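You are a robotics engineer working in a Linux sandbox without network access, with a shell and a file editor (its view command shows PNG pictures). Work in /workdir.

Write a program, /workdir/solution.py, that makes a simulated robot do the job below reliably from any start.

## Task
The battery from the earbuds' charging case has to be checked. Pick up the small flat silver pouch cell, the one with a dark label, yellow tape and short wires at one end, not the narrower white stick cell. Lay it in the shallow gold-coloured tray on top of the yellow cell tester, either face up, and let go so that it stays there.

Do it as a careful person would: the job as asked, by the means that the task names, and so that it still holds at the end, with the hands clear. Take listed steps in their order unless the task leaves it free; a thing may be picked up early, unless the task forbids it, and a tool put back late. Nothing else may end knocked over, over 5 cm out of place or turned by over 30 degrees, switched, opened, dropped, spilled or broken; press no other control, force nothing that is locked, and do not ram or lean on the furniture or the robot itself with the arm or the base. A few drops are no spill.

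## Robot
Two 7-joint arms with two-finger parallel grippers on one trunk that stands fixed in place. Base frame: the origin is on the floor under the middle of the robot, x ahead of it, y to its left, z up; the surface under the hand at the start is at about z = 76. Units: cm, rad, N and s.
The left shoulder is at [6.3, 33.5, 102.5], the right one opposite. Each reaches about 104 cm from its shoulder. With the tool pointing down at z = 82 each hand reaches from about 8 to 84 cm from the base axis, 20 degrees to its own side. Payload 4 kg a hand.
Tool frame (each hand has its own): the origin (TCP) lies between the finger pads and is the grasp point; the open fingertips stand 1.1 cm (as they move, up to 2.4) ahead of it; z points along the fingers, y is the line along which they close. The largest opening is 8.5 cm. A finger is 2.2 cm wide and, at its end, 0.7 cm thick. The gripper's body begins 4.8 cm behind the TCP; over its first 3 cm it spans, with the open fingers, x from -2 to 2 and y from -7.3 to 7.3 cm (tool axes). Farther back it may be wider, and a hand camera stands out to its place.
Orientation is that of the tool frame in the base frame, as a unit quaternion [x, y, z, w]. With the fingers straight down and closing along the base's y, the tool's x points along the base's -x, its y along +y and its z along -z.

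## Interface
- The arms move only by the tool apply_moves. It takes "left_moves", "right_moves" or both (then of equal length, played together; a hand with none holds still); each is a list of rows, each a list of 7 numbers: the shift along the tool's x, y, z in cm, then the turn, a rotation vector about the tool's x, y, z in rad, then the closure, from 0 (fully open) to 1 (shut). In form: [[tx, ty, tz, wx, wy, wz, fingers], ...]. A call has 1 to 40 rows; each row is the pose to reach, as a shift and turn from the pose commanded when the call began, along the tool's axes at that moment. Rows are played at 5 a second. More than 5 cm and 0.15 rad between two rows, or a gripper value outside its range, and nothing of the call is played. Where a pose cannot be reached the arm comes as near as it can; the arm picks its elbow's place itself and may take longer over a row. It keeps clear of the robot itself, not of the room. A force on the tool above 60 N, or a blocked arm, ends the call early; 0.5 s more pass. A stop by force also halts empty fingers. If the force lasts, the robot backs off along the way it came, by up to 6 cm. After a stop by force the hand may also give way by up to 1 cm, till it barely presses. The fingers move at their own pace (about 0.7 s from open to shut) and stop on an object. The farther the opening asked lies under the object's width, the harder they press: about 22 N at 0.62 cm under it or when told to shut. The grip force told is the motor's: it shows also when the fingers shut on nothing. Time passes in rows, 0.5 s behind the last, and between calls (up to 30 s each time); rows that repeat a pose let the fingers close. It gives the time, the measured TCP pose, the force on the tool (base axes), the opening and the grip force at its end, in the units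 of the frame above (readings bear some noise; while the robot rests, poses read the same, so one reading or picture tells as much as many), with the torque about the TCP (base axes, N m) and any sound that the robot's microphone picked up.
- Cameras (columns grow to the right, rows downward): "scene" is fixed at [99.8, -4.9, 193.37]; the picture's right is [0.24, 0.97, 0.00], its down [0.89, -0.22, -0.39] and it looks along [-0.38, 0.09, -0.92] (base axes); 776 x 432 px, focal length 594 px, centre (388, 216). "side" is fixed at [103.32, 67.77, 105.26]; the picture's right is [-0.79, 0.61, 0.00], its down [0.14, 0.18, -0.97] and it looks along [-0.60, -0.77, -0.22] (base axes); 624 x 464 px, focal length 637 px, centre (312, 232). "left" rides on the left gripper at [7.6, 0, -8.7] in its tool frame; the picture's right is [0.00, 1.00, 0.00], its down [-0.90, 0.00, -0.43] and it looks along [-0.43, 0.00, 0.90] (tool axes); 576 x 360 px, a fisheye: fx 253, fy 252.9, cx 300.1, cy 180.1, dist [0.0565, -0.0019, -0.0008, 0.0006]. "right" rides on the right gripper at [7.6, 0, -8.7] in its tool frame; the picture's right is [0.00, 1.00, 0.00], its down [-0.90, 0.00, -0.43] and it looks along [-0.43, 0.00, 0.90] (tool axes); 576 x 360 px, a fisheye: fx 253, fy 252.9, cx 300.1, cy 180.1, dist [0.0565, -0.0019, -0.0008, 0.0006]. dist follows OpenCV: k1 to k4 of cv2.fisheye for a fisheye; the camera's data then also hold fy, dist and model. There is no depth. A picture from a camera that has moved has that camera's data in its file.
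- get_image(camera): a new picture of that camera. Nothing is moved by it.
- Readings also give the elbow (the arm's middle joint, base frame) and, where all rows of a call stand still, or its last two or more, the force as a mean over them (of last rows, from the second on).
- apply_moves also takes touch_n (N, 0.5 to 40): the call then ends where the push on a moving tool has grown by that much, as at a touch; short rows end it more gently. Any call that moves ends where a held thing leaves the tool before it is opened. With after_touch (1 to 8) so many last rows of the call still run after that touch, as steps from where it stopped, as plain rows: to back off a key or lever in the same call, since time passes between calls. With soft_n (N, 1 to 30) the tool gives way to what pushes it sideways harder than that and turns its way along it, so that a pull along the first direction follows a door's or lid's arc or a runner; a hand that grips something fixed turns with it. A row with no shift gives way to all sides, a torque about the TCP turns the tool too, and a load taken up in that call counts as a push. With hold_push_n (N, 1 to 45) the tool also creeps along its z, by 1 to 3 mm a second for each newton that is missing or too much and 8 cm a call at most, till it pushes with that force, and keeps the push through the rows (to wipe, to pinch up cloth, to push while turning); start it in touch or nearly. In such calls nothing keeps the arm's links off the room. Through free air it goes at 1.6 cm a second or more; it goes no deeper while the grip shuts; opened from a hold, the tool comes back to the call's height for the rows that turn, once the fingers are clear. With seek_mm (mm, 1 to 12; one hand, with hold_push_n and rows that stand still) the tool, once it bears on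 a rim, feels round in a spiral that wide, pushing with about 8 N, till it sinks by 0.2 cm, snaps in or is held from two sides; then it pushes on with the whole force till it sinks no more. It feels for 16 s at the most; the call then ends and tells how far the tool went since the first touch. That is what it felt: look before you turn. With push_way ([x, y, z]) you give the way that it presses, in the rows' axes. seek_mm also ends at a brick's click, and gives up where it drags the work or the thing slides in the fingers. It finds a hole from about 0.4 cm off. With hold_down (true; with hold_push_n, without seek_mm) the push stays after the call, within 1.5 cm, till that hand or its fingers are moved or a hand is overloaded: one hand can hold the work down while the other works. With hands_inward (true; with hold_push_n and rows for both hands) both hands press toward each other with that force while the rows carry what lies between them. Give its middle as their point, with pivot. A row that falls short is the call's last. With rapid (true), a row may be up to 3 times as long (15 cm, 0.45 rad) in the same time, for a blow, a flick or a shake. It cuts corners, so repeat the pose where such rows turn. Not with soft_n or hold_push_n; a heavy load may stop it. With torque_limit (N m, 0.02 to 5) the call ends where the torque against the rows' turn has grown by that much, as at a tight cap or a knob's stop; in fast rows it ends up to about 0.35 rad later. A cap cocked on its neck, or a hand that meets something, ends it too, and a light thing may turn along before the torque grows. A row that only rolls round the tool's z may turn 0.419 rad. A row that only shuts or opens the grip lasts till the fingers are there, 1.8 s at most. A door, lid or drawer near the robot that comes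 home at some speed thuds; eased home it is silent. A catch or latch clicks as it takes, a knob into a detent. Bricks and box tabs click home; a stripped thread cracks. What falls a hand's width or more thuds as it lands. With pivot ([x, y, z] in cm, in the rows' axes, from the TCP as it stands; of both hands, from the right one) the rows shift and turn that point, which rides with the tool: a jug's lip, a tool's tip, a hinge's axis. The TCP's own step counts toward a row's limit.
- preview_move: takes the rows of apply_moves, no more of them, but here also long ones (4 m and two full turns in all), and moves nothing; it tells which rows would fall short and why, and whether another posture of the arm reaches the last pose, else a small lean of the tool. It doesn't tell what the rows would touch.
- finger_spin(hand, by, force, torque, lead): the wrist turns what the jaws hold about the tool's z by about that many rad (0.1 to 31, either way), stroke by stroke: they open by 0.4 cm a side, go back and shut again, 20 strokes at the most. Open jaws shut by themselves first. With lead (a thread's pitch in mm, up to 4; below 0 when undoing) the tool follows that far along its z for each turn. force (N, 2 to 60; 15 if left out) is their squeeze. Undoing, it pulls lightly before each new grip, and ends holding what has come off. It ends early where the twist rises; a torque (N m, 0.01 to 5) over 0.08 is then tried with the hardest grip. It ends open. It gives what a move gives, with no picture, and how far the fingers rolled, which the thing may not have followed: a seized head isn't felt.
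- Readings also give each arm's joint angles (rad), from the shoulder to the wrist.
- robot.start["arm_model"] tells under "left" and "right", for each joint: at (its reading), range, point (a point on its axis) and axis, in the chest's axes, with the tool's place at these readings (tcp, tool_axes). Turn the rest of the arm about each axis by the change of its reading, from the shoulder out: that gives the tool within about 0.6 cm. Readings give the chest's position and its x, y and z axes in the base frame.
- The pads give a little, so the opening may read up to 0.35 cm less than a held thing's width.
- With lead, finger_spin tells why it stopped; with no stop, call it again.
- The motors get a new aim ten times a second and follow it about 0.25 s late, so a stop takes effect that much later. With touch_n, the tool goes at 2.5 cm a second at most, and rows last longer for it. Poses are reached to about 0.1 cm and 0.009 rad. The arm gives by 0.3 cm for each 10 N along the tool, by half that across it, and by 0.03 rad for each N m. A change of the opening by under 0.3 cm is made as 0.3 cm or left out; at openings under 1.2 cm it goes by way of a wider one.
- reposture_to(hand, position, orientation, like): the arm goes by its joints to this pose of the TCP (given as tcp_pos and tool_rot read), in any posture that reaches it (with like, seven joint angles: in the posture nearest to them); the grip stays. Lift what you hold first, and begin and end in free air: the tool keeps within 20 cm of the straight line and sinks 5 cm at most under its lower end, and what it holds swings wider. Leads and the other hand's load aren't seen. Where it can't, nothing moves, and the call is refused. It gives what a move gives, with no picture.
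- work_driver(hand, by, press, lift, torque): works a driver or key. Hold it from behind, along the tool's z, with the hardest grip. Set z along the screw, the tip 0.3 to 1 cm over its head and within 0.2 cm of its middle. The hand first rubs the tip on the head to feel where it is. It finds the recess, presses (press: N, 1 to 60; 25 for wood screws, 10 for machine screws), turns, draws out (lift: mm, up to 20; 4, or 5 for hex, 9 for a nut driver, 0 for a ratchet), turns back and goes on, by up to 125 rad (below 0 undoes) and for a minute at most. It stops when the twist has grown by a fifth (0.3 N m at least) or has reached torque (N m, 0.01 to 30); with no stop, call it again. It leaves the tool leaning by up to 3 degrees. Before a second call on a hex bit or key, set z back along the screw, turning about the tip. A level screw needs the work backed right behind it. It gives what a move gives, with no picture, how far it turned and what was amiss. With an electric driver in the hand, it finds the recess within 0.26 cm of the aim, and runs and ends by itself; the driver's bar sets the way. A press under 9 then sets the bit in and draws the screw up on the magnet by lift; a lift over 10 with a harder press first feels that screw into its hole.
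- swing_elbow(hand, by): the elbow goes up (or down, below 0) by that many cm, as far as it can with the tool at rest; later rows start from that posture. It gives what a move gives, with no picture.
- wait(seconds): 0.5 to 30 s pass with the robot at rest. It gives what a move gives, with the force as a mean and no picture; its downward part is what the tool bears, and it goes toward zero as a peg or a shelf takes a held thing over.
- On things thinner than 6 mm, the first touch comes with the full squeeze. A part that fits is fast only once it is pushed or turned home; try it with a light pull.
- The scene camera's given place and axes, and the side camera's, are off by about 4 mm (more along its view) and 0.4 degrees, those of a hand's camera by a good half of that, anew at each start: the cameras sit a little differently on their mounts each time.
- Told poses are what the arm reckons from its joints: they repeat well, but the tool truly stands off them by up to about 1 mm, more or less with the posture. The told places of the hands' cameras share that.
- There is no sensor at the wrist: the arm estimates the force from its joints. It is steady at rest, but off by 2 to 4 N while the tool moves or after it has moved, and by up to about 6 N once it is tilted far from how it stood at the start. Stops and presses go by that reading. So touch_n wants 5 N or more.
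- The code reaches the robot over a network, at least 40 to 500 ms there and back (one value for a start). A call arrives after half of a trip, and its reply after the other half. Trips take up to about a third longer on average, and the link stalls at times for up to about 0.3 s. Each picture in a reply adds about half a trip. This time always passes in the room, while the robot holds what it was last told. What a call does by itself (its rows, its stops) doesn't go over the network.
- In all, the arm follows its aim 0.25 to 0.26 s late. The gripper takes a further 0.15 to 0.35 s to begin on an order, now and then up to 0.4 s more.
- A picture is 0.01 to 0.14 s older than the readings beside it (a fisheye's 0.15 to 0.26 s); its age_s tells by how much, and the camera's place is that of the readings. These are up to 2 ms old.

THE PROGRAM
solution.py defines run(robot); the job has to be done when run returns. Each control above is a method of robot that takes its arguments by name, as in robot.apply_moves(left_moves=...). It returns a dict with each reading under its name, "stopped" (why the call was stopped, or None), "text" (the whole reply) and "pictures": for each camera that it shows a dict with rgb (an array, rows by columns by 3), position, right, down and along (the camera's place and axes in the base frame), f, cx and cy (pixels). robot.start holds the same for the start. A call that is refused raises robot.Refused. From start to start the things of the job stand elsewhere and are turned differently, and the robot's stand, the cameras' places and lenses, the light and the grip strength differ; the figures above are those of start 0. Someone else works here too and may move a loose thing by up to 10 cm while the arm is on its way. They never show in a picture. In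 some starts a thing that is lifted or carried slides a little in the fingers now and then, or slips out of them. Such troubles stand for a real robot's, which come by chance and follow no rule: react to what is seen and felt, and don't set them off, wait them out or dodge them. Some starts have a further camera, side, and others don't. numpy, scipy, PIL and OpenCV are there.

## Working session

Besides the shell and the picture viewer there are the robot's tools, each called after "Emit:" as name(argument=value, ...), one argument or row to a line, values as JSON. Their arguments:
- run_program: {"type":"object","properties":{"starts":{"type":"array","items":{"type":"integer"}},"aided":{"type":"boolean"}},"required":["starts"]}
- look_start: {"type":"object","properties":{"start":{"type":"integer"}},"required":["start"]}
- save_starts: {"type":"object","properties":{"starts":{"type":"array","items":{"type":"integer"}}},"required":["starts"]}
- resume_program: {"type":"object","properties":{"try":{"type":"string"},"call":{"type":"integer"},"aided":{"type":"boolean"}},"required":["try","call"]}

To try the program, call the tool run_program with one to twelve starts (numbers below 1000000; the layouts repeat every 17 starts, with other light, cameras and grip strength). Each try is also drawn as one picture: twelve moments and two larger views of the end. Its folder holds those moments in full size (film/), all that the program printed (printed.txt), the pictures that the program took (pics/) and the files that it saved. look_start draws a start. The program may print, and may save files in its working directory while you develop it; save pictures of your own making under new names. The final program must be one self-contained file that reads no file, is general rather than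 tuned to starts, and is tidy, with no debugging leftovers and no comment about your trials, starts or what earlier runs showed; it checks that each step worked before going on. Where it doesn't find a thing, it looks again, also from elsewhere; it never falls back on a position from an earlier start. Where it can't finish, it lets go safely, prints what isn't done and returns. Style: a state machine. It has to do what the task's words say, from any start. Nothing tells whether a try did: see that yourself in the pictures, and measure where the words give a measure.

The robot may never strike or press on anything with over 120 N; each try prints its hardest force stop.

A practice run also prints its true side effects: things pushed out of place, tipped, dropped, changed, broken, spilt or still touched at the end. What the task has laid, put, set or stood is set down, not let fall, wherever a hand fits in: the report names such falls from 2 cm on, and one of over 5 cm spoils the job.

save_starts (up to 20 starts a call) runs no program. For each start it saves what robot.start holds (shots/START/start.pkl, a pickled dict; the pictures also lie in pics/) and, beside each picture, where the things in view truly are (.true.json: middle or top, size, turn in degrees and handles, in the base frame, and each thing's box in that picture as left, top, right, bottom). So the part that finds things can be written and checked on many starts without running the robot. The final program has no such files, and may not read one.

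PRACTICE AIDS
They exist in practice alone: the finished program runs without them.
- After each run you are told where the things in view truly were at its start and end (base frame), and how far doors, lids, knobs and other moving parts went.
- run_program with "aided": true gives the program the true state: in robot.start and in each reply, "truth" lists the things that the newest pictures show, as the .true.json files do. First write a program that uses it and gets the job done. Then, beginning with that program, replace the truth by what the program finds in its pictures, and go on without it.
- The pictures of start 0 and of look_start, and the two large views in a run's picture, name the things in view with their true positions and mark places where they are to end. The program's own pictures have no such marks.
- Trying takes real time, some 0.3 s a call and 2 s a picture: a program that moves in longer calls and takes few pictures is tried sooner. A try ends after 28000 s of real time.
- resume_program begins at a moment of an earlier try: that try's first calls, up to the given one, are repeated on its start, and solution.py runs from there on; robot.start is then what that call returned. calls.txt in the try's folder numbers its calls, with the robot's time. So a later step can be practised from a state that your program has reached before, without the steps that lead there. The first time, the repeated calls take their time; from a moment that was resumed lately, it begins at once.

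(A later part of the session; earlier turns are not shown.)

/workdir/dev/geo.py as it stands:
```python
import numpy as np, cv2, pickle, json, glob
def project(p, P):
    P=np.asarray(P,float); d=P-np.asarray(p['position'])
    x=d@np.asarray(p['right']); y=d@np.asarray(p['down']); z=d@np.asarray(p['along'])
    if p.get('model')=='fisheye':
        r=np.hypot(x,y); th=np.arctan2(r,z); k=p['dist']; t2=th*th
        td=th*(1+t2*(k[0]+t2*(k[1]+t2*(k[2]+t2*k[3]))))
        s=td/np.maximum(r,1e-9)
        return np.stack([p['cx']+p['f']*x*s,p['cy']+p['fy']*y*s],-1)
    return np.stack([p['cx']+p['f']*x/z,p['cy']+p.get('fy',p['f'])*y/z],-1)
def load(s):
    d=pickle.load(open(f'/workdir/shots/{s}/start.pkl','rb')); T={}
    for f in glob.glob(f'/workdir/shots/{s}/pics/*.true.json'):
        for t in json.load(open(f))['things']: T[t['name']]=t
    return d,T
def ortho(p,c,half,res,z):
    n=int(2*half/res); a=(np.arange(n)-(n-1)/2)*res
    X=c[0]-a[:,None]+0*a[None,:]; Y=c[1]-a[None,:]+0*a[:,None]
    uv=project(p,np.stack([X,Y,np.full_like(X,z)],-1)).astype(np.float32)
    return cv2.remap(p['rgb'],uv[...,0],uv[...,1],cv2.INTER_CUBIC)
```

View /workdir/runs/002_start0/film.png

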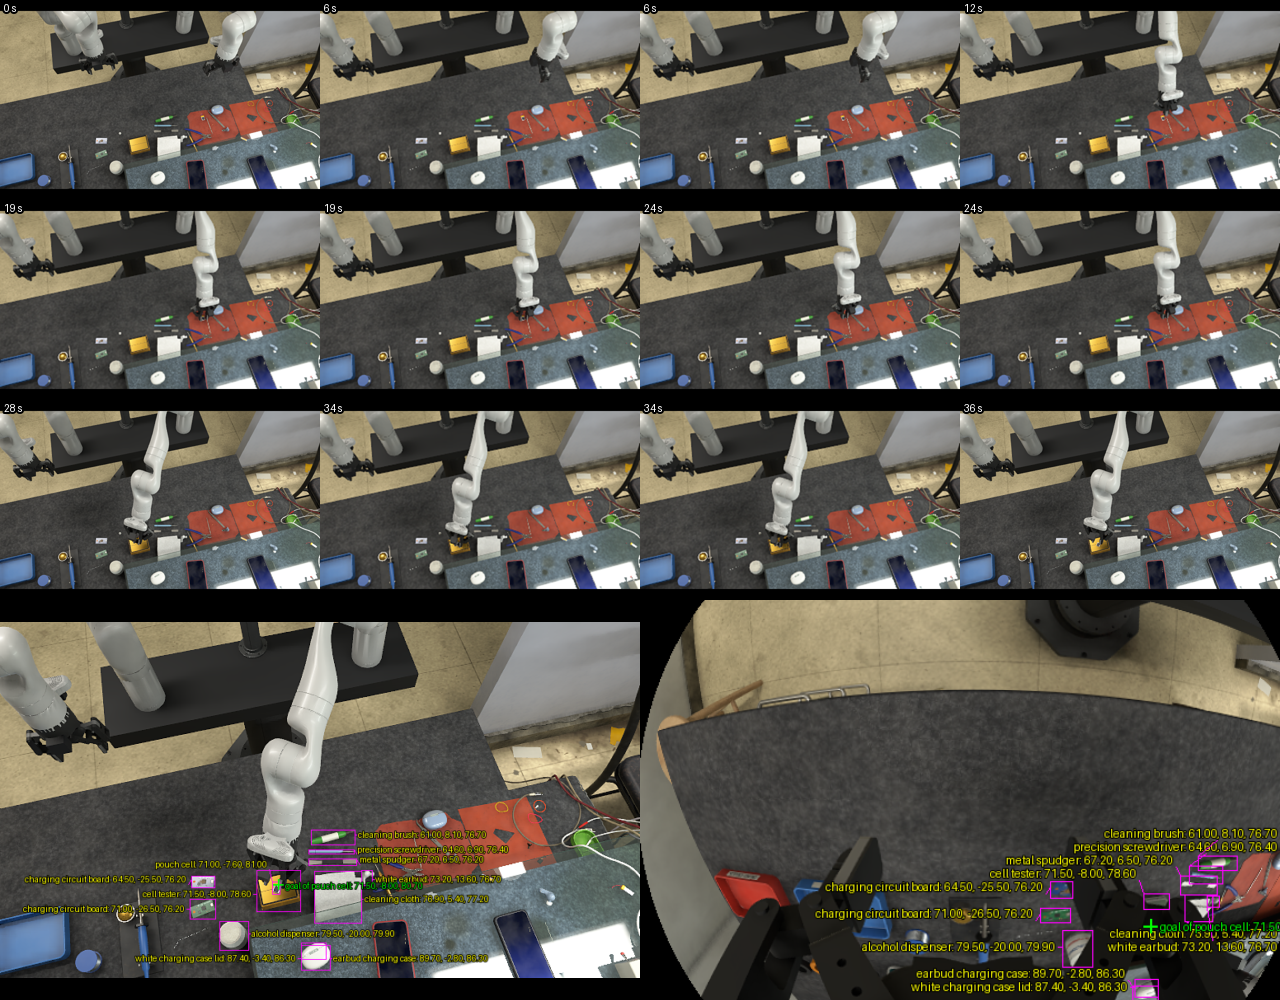

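```bash
cd /workdir; python3 - <<'E'
import pickle,cv2,numpy as np,glob
fs=sorted(glob.glob('runs/002_start0/shot*_left.pkl'))
ims=[]
for f in fs:
    r,st=pickle.load(open(f,'rb')); im=r['pictures']['left']['rgb'][:,:,::-1].copy()
    cv2.putText(im,f[-15:-9],(5,20),0,0.6,(0,255,255),2); ims.append(im)
print(len(ims))
cv2.imwrite('dev/a.png',np.vstack([np.hstack(ims[i:i+3]) for i in range(0,12,3)]))
E
```

```text
12
```

View /workdir/dev/a.png

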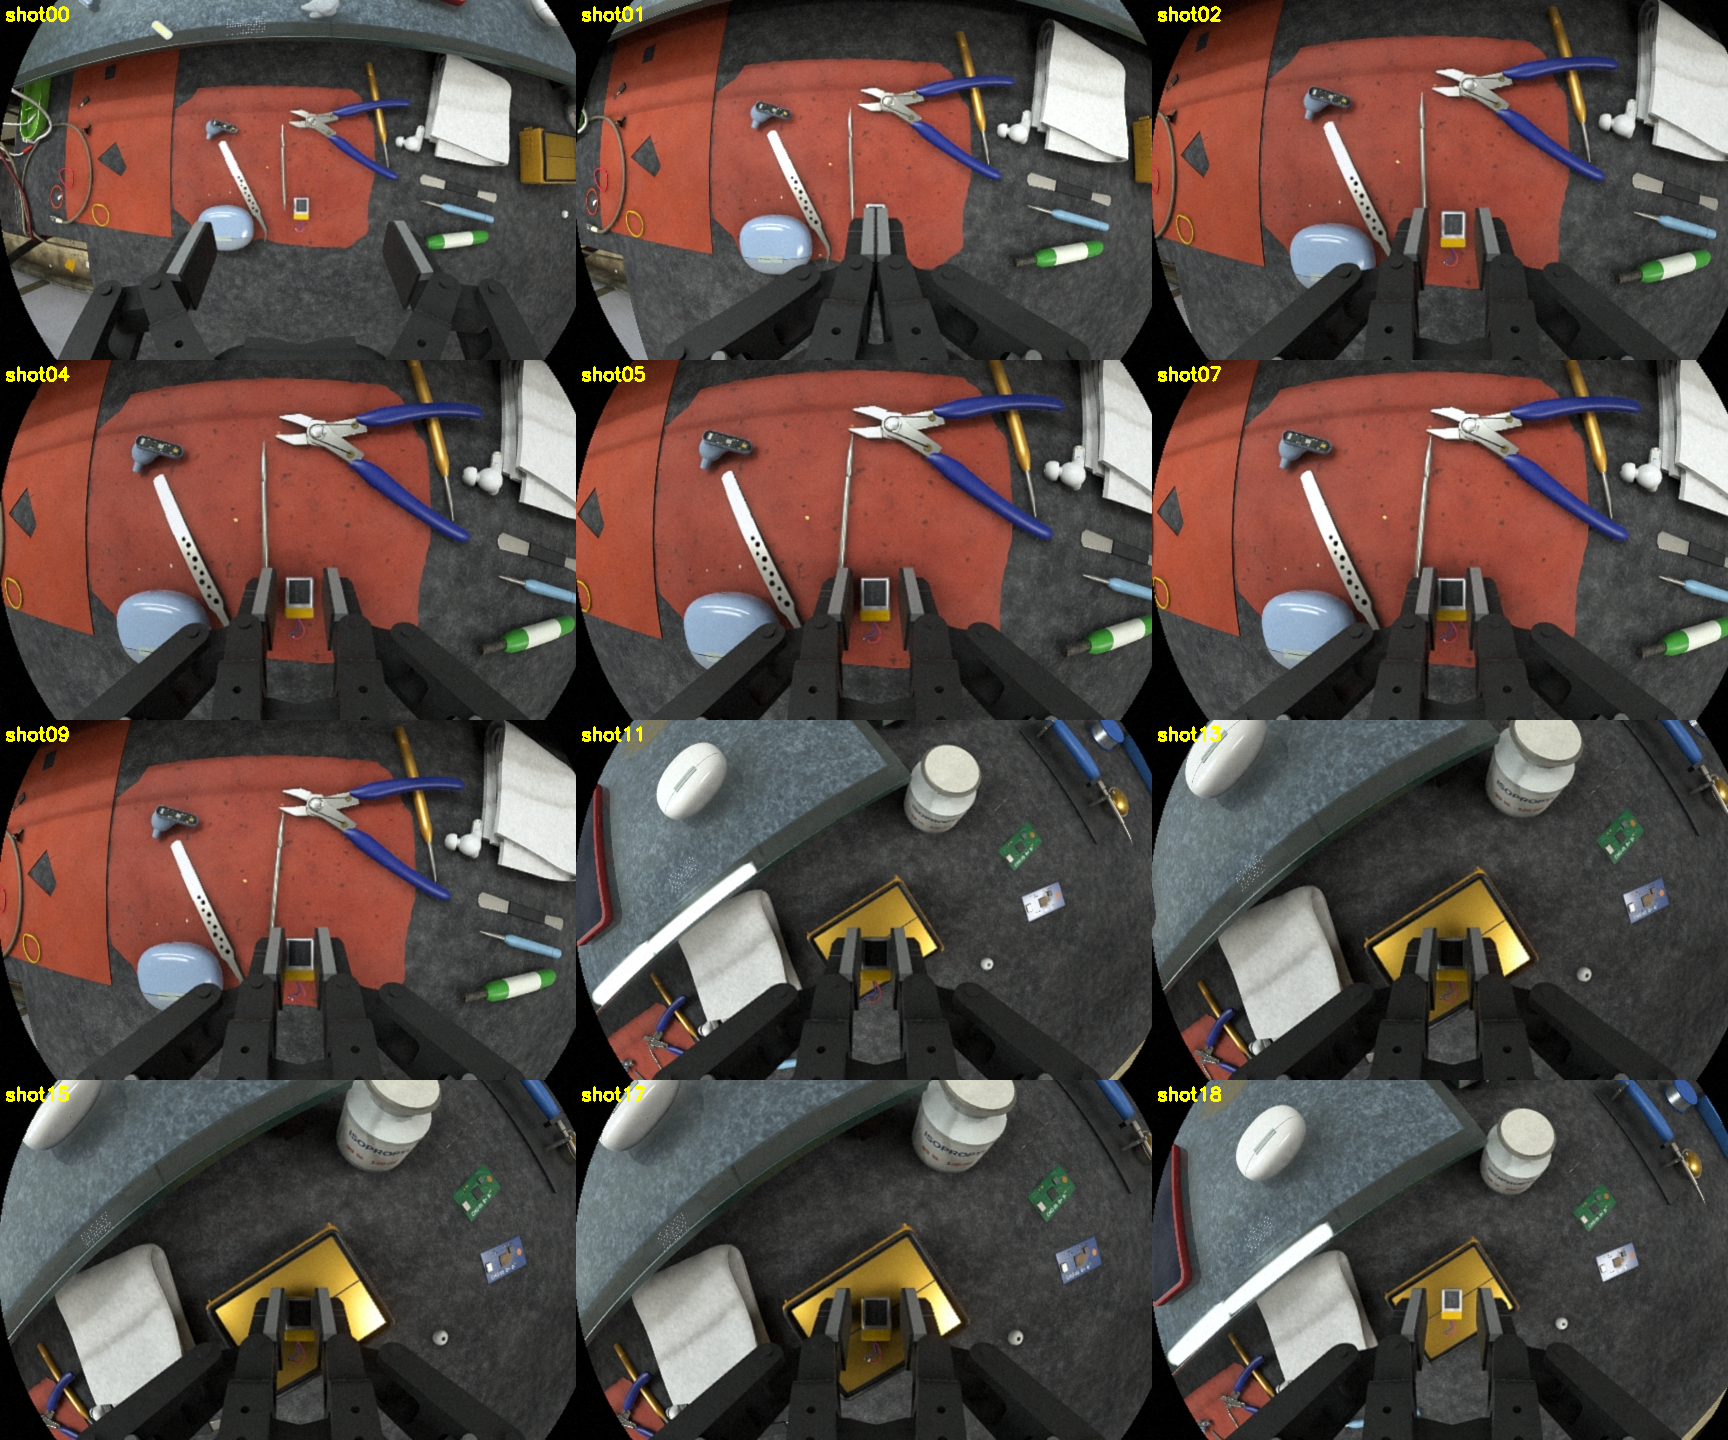

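```bash
cd /workdir/dev; python3 - <<'E'
from geo import *
def L(n,c='left'): return pickle.load(open(f'../runs/002_start0/shot{n:02d}_{c}.pkl','rb'))[0]['pictures'][c]
row=[]
for n in (0,2,4):
    o=ortho(L(n),(64.5,26.2),2.5,0.0125,76.65).copy()
    for k in range(11):
        cv2.line(o,(0,k*40),(8,k*40),(0,255,0)); cv2.line(o,(k*40,0),(k*40,8),(0,255,0))
    row.append(o)
row2=[]
for s in (1,7,13):
    d,T=load(s); o=ortho(d['pictures']['scene'],T['cell tester tray']['top'],8,0.04,80.7).copy()
    cv2.rectangle(o,(100,125),(300,275),(0,255,0)); row2.append(o)
row3=[ortho(L(11),(71.5,-8),8,0.04,80.7).copy(),ortho(L(18),(71.5,-8),8,0.04,80.7).copy()]
for o in row3: cv2.rectangle(o,(100,125),(300,275),(0,255,0))
d,T=load(0); row3.append(cv2.resize(d['pictures']['scene']['rgb'][300:350,726:776],(400,400),interpolation=cv2.INTER_CUBIC))
cv2.imwrite('a.png',np.vstack([np.hstack(row),np.hstack(row2),np.hstack(row3)])[:,:,::-1])
o=ortho(L(2),(64.5,26.2),2.5,0.1,76.65)
print('along'); [print(round(2.45-0.1*i,2),o[i,22:28].mean(0).round()) for i in range(3,36)]
print('across'); [print(round(2.45-0.1*i,2),o[12:20,i].mean(0).round(),o[27:30,i].mean(0).round()) for i in range(14,36)]
E
```

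```text
along
2.15 [134.  64.  51.]
2.05 [131.  62.  50.]
1.95 [130.  62.  50.]
1.85 [125.  60.  49.]
1.75 [109.  61.  52.]
1.65 [138. 119. 118.]
1.55 [214. 218. 219.]
1.45 [109. 114. 116.]
1.35 [59. 62. 63.]
1.25 [72. 75. 77.]
1.15 [76. 77. 79.]
1.05 [78. 80. 80.]
0.95 [74. 76. 78.]
0.85 [72. 74. 76.]
0.75 [71. 74. 75.]
0.65 [74. 77. 78.]
0.55 [77. 79. 80.]
0.45 [73. 76. 76.]
0.35 [71. 72. 72.]
0.25 [65. 66. 68.]
0.15 [ 96.  98. 100.]
0.05 [181. 182. 181.]
-0.05 [212. 206. 187.]
-0.15 [207. 180. 105.]
-0.25 [201. 161.  32.]
-0.35 [206. 162.  14.]
-0.45 [206. 164.  13.]
-0.55 [204. 163.  15.]
-0.65 [200. 159.  31.]
-0.75 [141.  97.  30.]
-0.85 [101.  52.  41.]
-0.95 [104.  53.  58.]
-1.05 [106.  52.  60.]
across
1.05 [115.  55.  44.] [113.  54.  43.]
0.95 [108.  51.  42.] [108.  55.  29.]
0.85 [101.  64.  58.] [152. 106.  28.]
0.75 [149. 138. 136.] [200. 158.  31.]
0.65 [149. 151. 151.] [204. 162.  14.]
0.55 [81. 84. 84.] [204. 163.  15.]
0.45 [66. 68. 69.] [201. 160.  14.]
0.35 [66. 69. 69.] [204. 164.  16.]
0.25 [74. 76. 77.] [204. 162.  17.]
0.15 [81. 83. 84.] [204. 161.  19.]
0.05 [70. 73. 74.] [204. 162.  21.]
-0.05 [74. 75. 77.] [203. 160.  19.]
-0.15 [77. 78. 80.] [206. 164.  21.]
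-0.25 [72. 74. 76.] [207. 164.  22.]
-0.35 [67. 70. 71.] [206. 163.  24.]
-0.45 [66. 68. 69.] [205. 163.  26.]
-0.55 [123. 125. 127.] [201. 160.  26.]
-0.65 [228. 227. 227.] [199. 161.  46.]
-0.75 [141. 126. 122.] [167. 126.  51.]
-0.85 [93. 52. 44.] [108.  60.  28.]
-0.95 [105.  52.  43.] [106.  51.  38.]
-1.05 [114.  54.  44.] [113.  55.  44.]
```

View /workdir/dev/a.png

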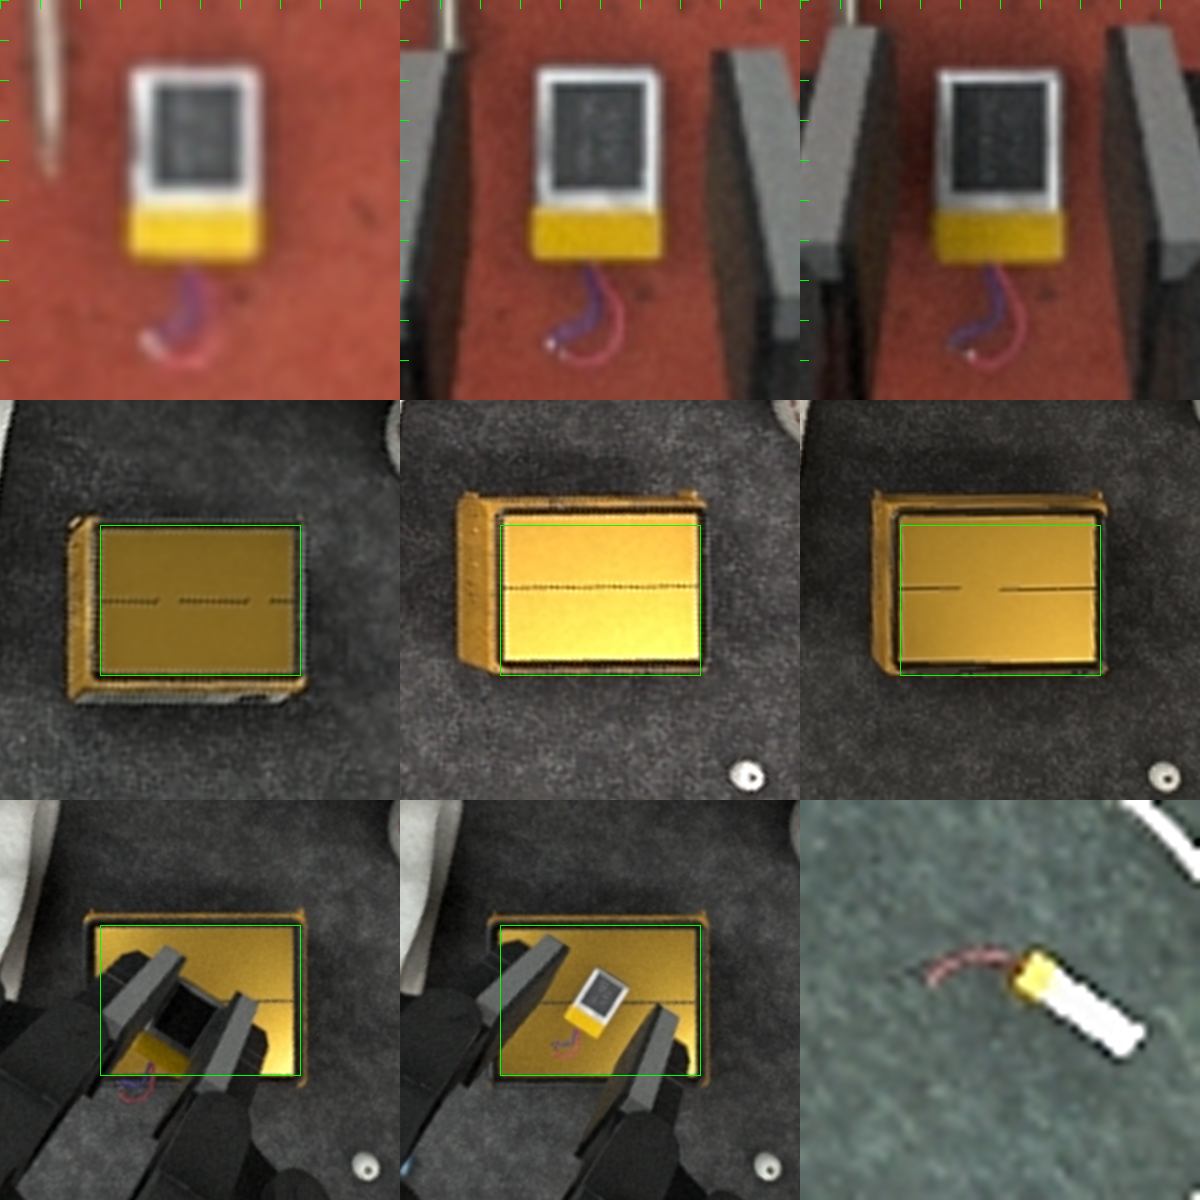

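```bash
cd /workdir; cat > dev/gather.py <<'E'
import numpy as np, pickle
from scipy.spatial.transform import Rotation as Rot
UP=np.array([0,0,1.])
def flat(a): return np.array([np.cos(a),np.sin(a),0])
def frame(head, tilt, lean=0):
    h=flat(head); z=np.sin(tilt)*h-np.cos(tilt)*UP; x=np.cos(tilt)*h+np.sin(tilt)*UP
    return Rot.from_rotvec(h*lean).as_matrix()@np.column_stack([x,np.cross(z,x),z])
def wrap(a): return (a+np.pi)%(2*np.pi)-np.pi
TOE=np.array([-1.1,0,2.4])
SH={'left':np.array([6.3,33.5,102.5]),'right':np.array([6.3,-33.5,102.5])}
def stretch(h,toe,R): return np.linalg.norm(toe-R@TOE-31*R[:,2]-SH[h])
class Lost(Exception): pass
class A:
    def __init__(s,robot):
        s.r=robot; s.st=robot.start; s.n=0; s.g={'left':0,'right':0}; s.T={}; s.note(robot.start)
    def note(s,r):
        for t in r.get('truth') or []:
            o=s.T.get(t['name'])
            k='centre' if 'centre' in t else 'top'
            if o and t['name'] in('pouch cell','cell tester tray','steel prying pick','tweezers','nipper pliers') and np.linalg.norm(np.array(o[k])-t[k])>0.6 and (t['name']!='pouch cell' or s.g['left']<1 or s.st['left_grip_width']<1): print('MOVED',s.st['t'],t['name'],o[k],o['yaw'],'->',t[k],t['yaw'],t.get('tilt'))
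            s.T[t['name']]=t
    def pose(s,h): return np.array(s.st[h+'_tcp_pos']),Rot.from_quat(s.st[h+'_tool_rot']).as_matrix()
    def go(s,h,toe,R,g=None,step=3.,tag='',**kw):
        p0,R0=s.pose(h); p=toe-R@TOE
        if g is not None: s.g[h]=g
        d=R0.T@(p-p0); w=Rot.from_matrix(R0.T@R).as_rotvec()
        n=int(max(1,np.ceil(np.linalg.norm(d)/step),np.ceil(np.linalg.norm(w)/0.14)))
        rows=[[float(x) for x in [*(d*k/n),*(w*k/n),s.g[h]]] for k in range(1,n+1)]
        s.st=s.r.apply_moves(**{h+'_moves':rows},**kw)
        p1,R1=s.pose(h)
        print('go',tag,h,(p1+R1@TOE).round(2),'err',(p1-p).round(2),round(Rot.from_matrix(R1.T@R).magnitude(),3),(s.st['stopped'] or '')[:150],s.st[h+'_force'],s.st[h+'_grip_width'],'str',stretch(h,toe,R).round(1),s.st['t'],[(k,v) for k,v in s.st.items() if 'sound' in k or 'heard' in k])
        if s.st['stopped'] and 'touch_n' not in kw: print('STOP',s.st['text'])
        return s.st
    def toe(s,h):
        p,R=s.pose(h); return p+R@TOE
    def shot(s,c,tag):
        r=s.r.get_image(camera=c); s.note(r)
        pickle.dump((r['pictures'][c],{k:v for k,v in s.st.items() if k not in('pictures','arm_model')},dict(s.T)),open(f'shot{s.n:02d}_{tag}_{c}.pkl','wb')); s.n+=1
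    def cell(s):
        c=s.T['pouch cell']; yaw=np.radians(c['yaw']); b=np.array(c['centre'])-0.69*flat(yaw); b[2]-=0.27
        return b,yaw
def radial(h,p): d=p-SH[h]; return np.arctan2(d[1],d[0])
def run(robot):
    a=A(robot); h='left'; t25=np.radians(25)
    p,R=a.pose('right'); a.go('right',np.array([42,-40,102.])+R@TOE,R,tag='park')
    a.shot('scene','survey')
    p,R=a.pose(h)
    sg=-1 if a.st[h+'_joint angles'][6]>0 else 1
    R=frame(sg*np.pi/2,0); a.go(h,np.array([50,28,98.]),R,tag='turn')
    for attempt in range(4):
        a.shot('scene','survey')
        b,yaw=a.cell(); r=radial(h,b)
        R=frame(r,t25); a.go(h,b+11*UP-4*flat(r),R,1.0,tag='look'); a.shot(h,'look')
        for k in range(3):
            b,yaw=a.cell(); r=radial(h,b)
            head=r+wrap(2*(yaw-r))/2
            lean=0
            while stretch(h,b+3*UP,frame(head,t25,lean))>71.5 and abs(lean)<0.08: lean+=0.01*(-np.sign(wrap(head-r)))
            R=frame(head,t25,lean)
            a.go(h,b+3.5*UP,R,1-2.3/8.5,tag='hover'); a.shot(h,'hover')
            if np.linalg.norm(a.cell()[0]-b)>0.3: continue
            a.go(h,b+0.9*UP,R,tag='low'); a.shot(h,'low')
            if np.linalg.norm(a.cell()[0]-b)>0.3: continue
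            break
        a.go(h,b-0.6*UP,R,step=0.15,touch_n=6,tag='touch'); a.shot(h,'down')
        a.go(h,a.toe(h)+0.03*UP,R,1.0,tag='close'); a.shot(h,'shut')
        a.go(h,b+3*UP,R,step=1,tag='lift'); a.shot(h,'lift')
        if a.st[h+'_grip_width']<1.2: print('MISS'); a.go(h,a.toe(h)+8*UP,R); continue
        tray=np.array(a.T['cell tester tray']['top']); r=radial(h,tray); t=t25
        while stretch(h,tray+3*UP,frame(r,t))>71: t+=0.01
        print('place tilt',np.degrees(t))
        R2=frame(r,t)
        ok=True
        for tag,q,Rq in (('up',b+7*UP,R),('pre',tray+2.5*UP-7*flat(r),R2),('over',tray+1.5*UP,R2)):
            a.go(h,q,Rq,tag=tag); a.shot(h,tag)
            if a.st['stopped'] or a.st[h+'_grip_width']<1.2: ok=False; break
        if not ok:
            print('LOST',a.T['pouch cell']); a.go(h,a.toe(h)+5*UP,a.pose(h)[1],0.0); a.shot(h,'lost'); a.shot('scene','lost'); print('LOST',a.T['pouch cell'])
            a.go(h,np.array([50,25,95.]),frame(0,t25)); continue
        print('held',a.T['pouch cell'],a.toe(h))
        a.go(h,tray-0.6*UP,R2,step=0.15,touch_n=6,tag='set')
        a.go(h,a.toe(h)+0.03*UP,R2,1-2.6/8.5,tag='open')
        a.go(h,tray+4*UP,R2,tag='rise')
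        a.go(h,tray+6*UP-7*flat(r),R2,tag='back'); a.shot(h,'check'); a.shot('scene','check')
        print('END',a.T['pouch cell'],tray)
        break
E
cp dev/gather.py solution.py
```

```text
(no output)
```

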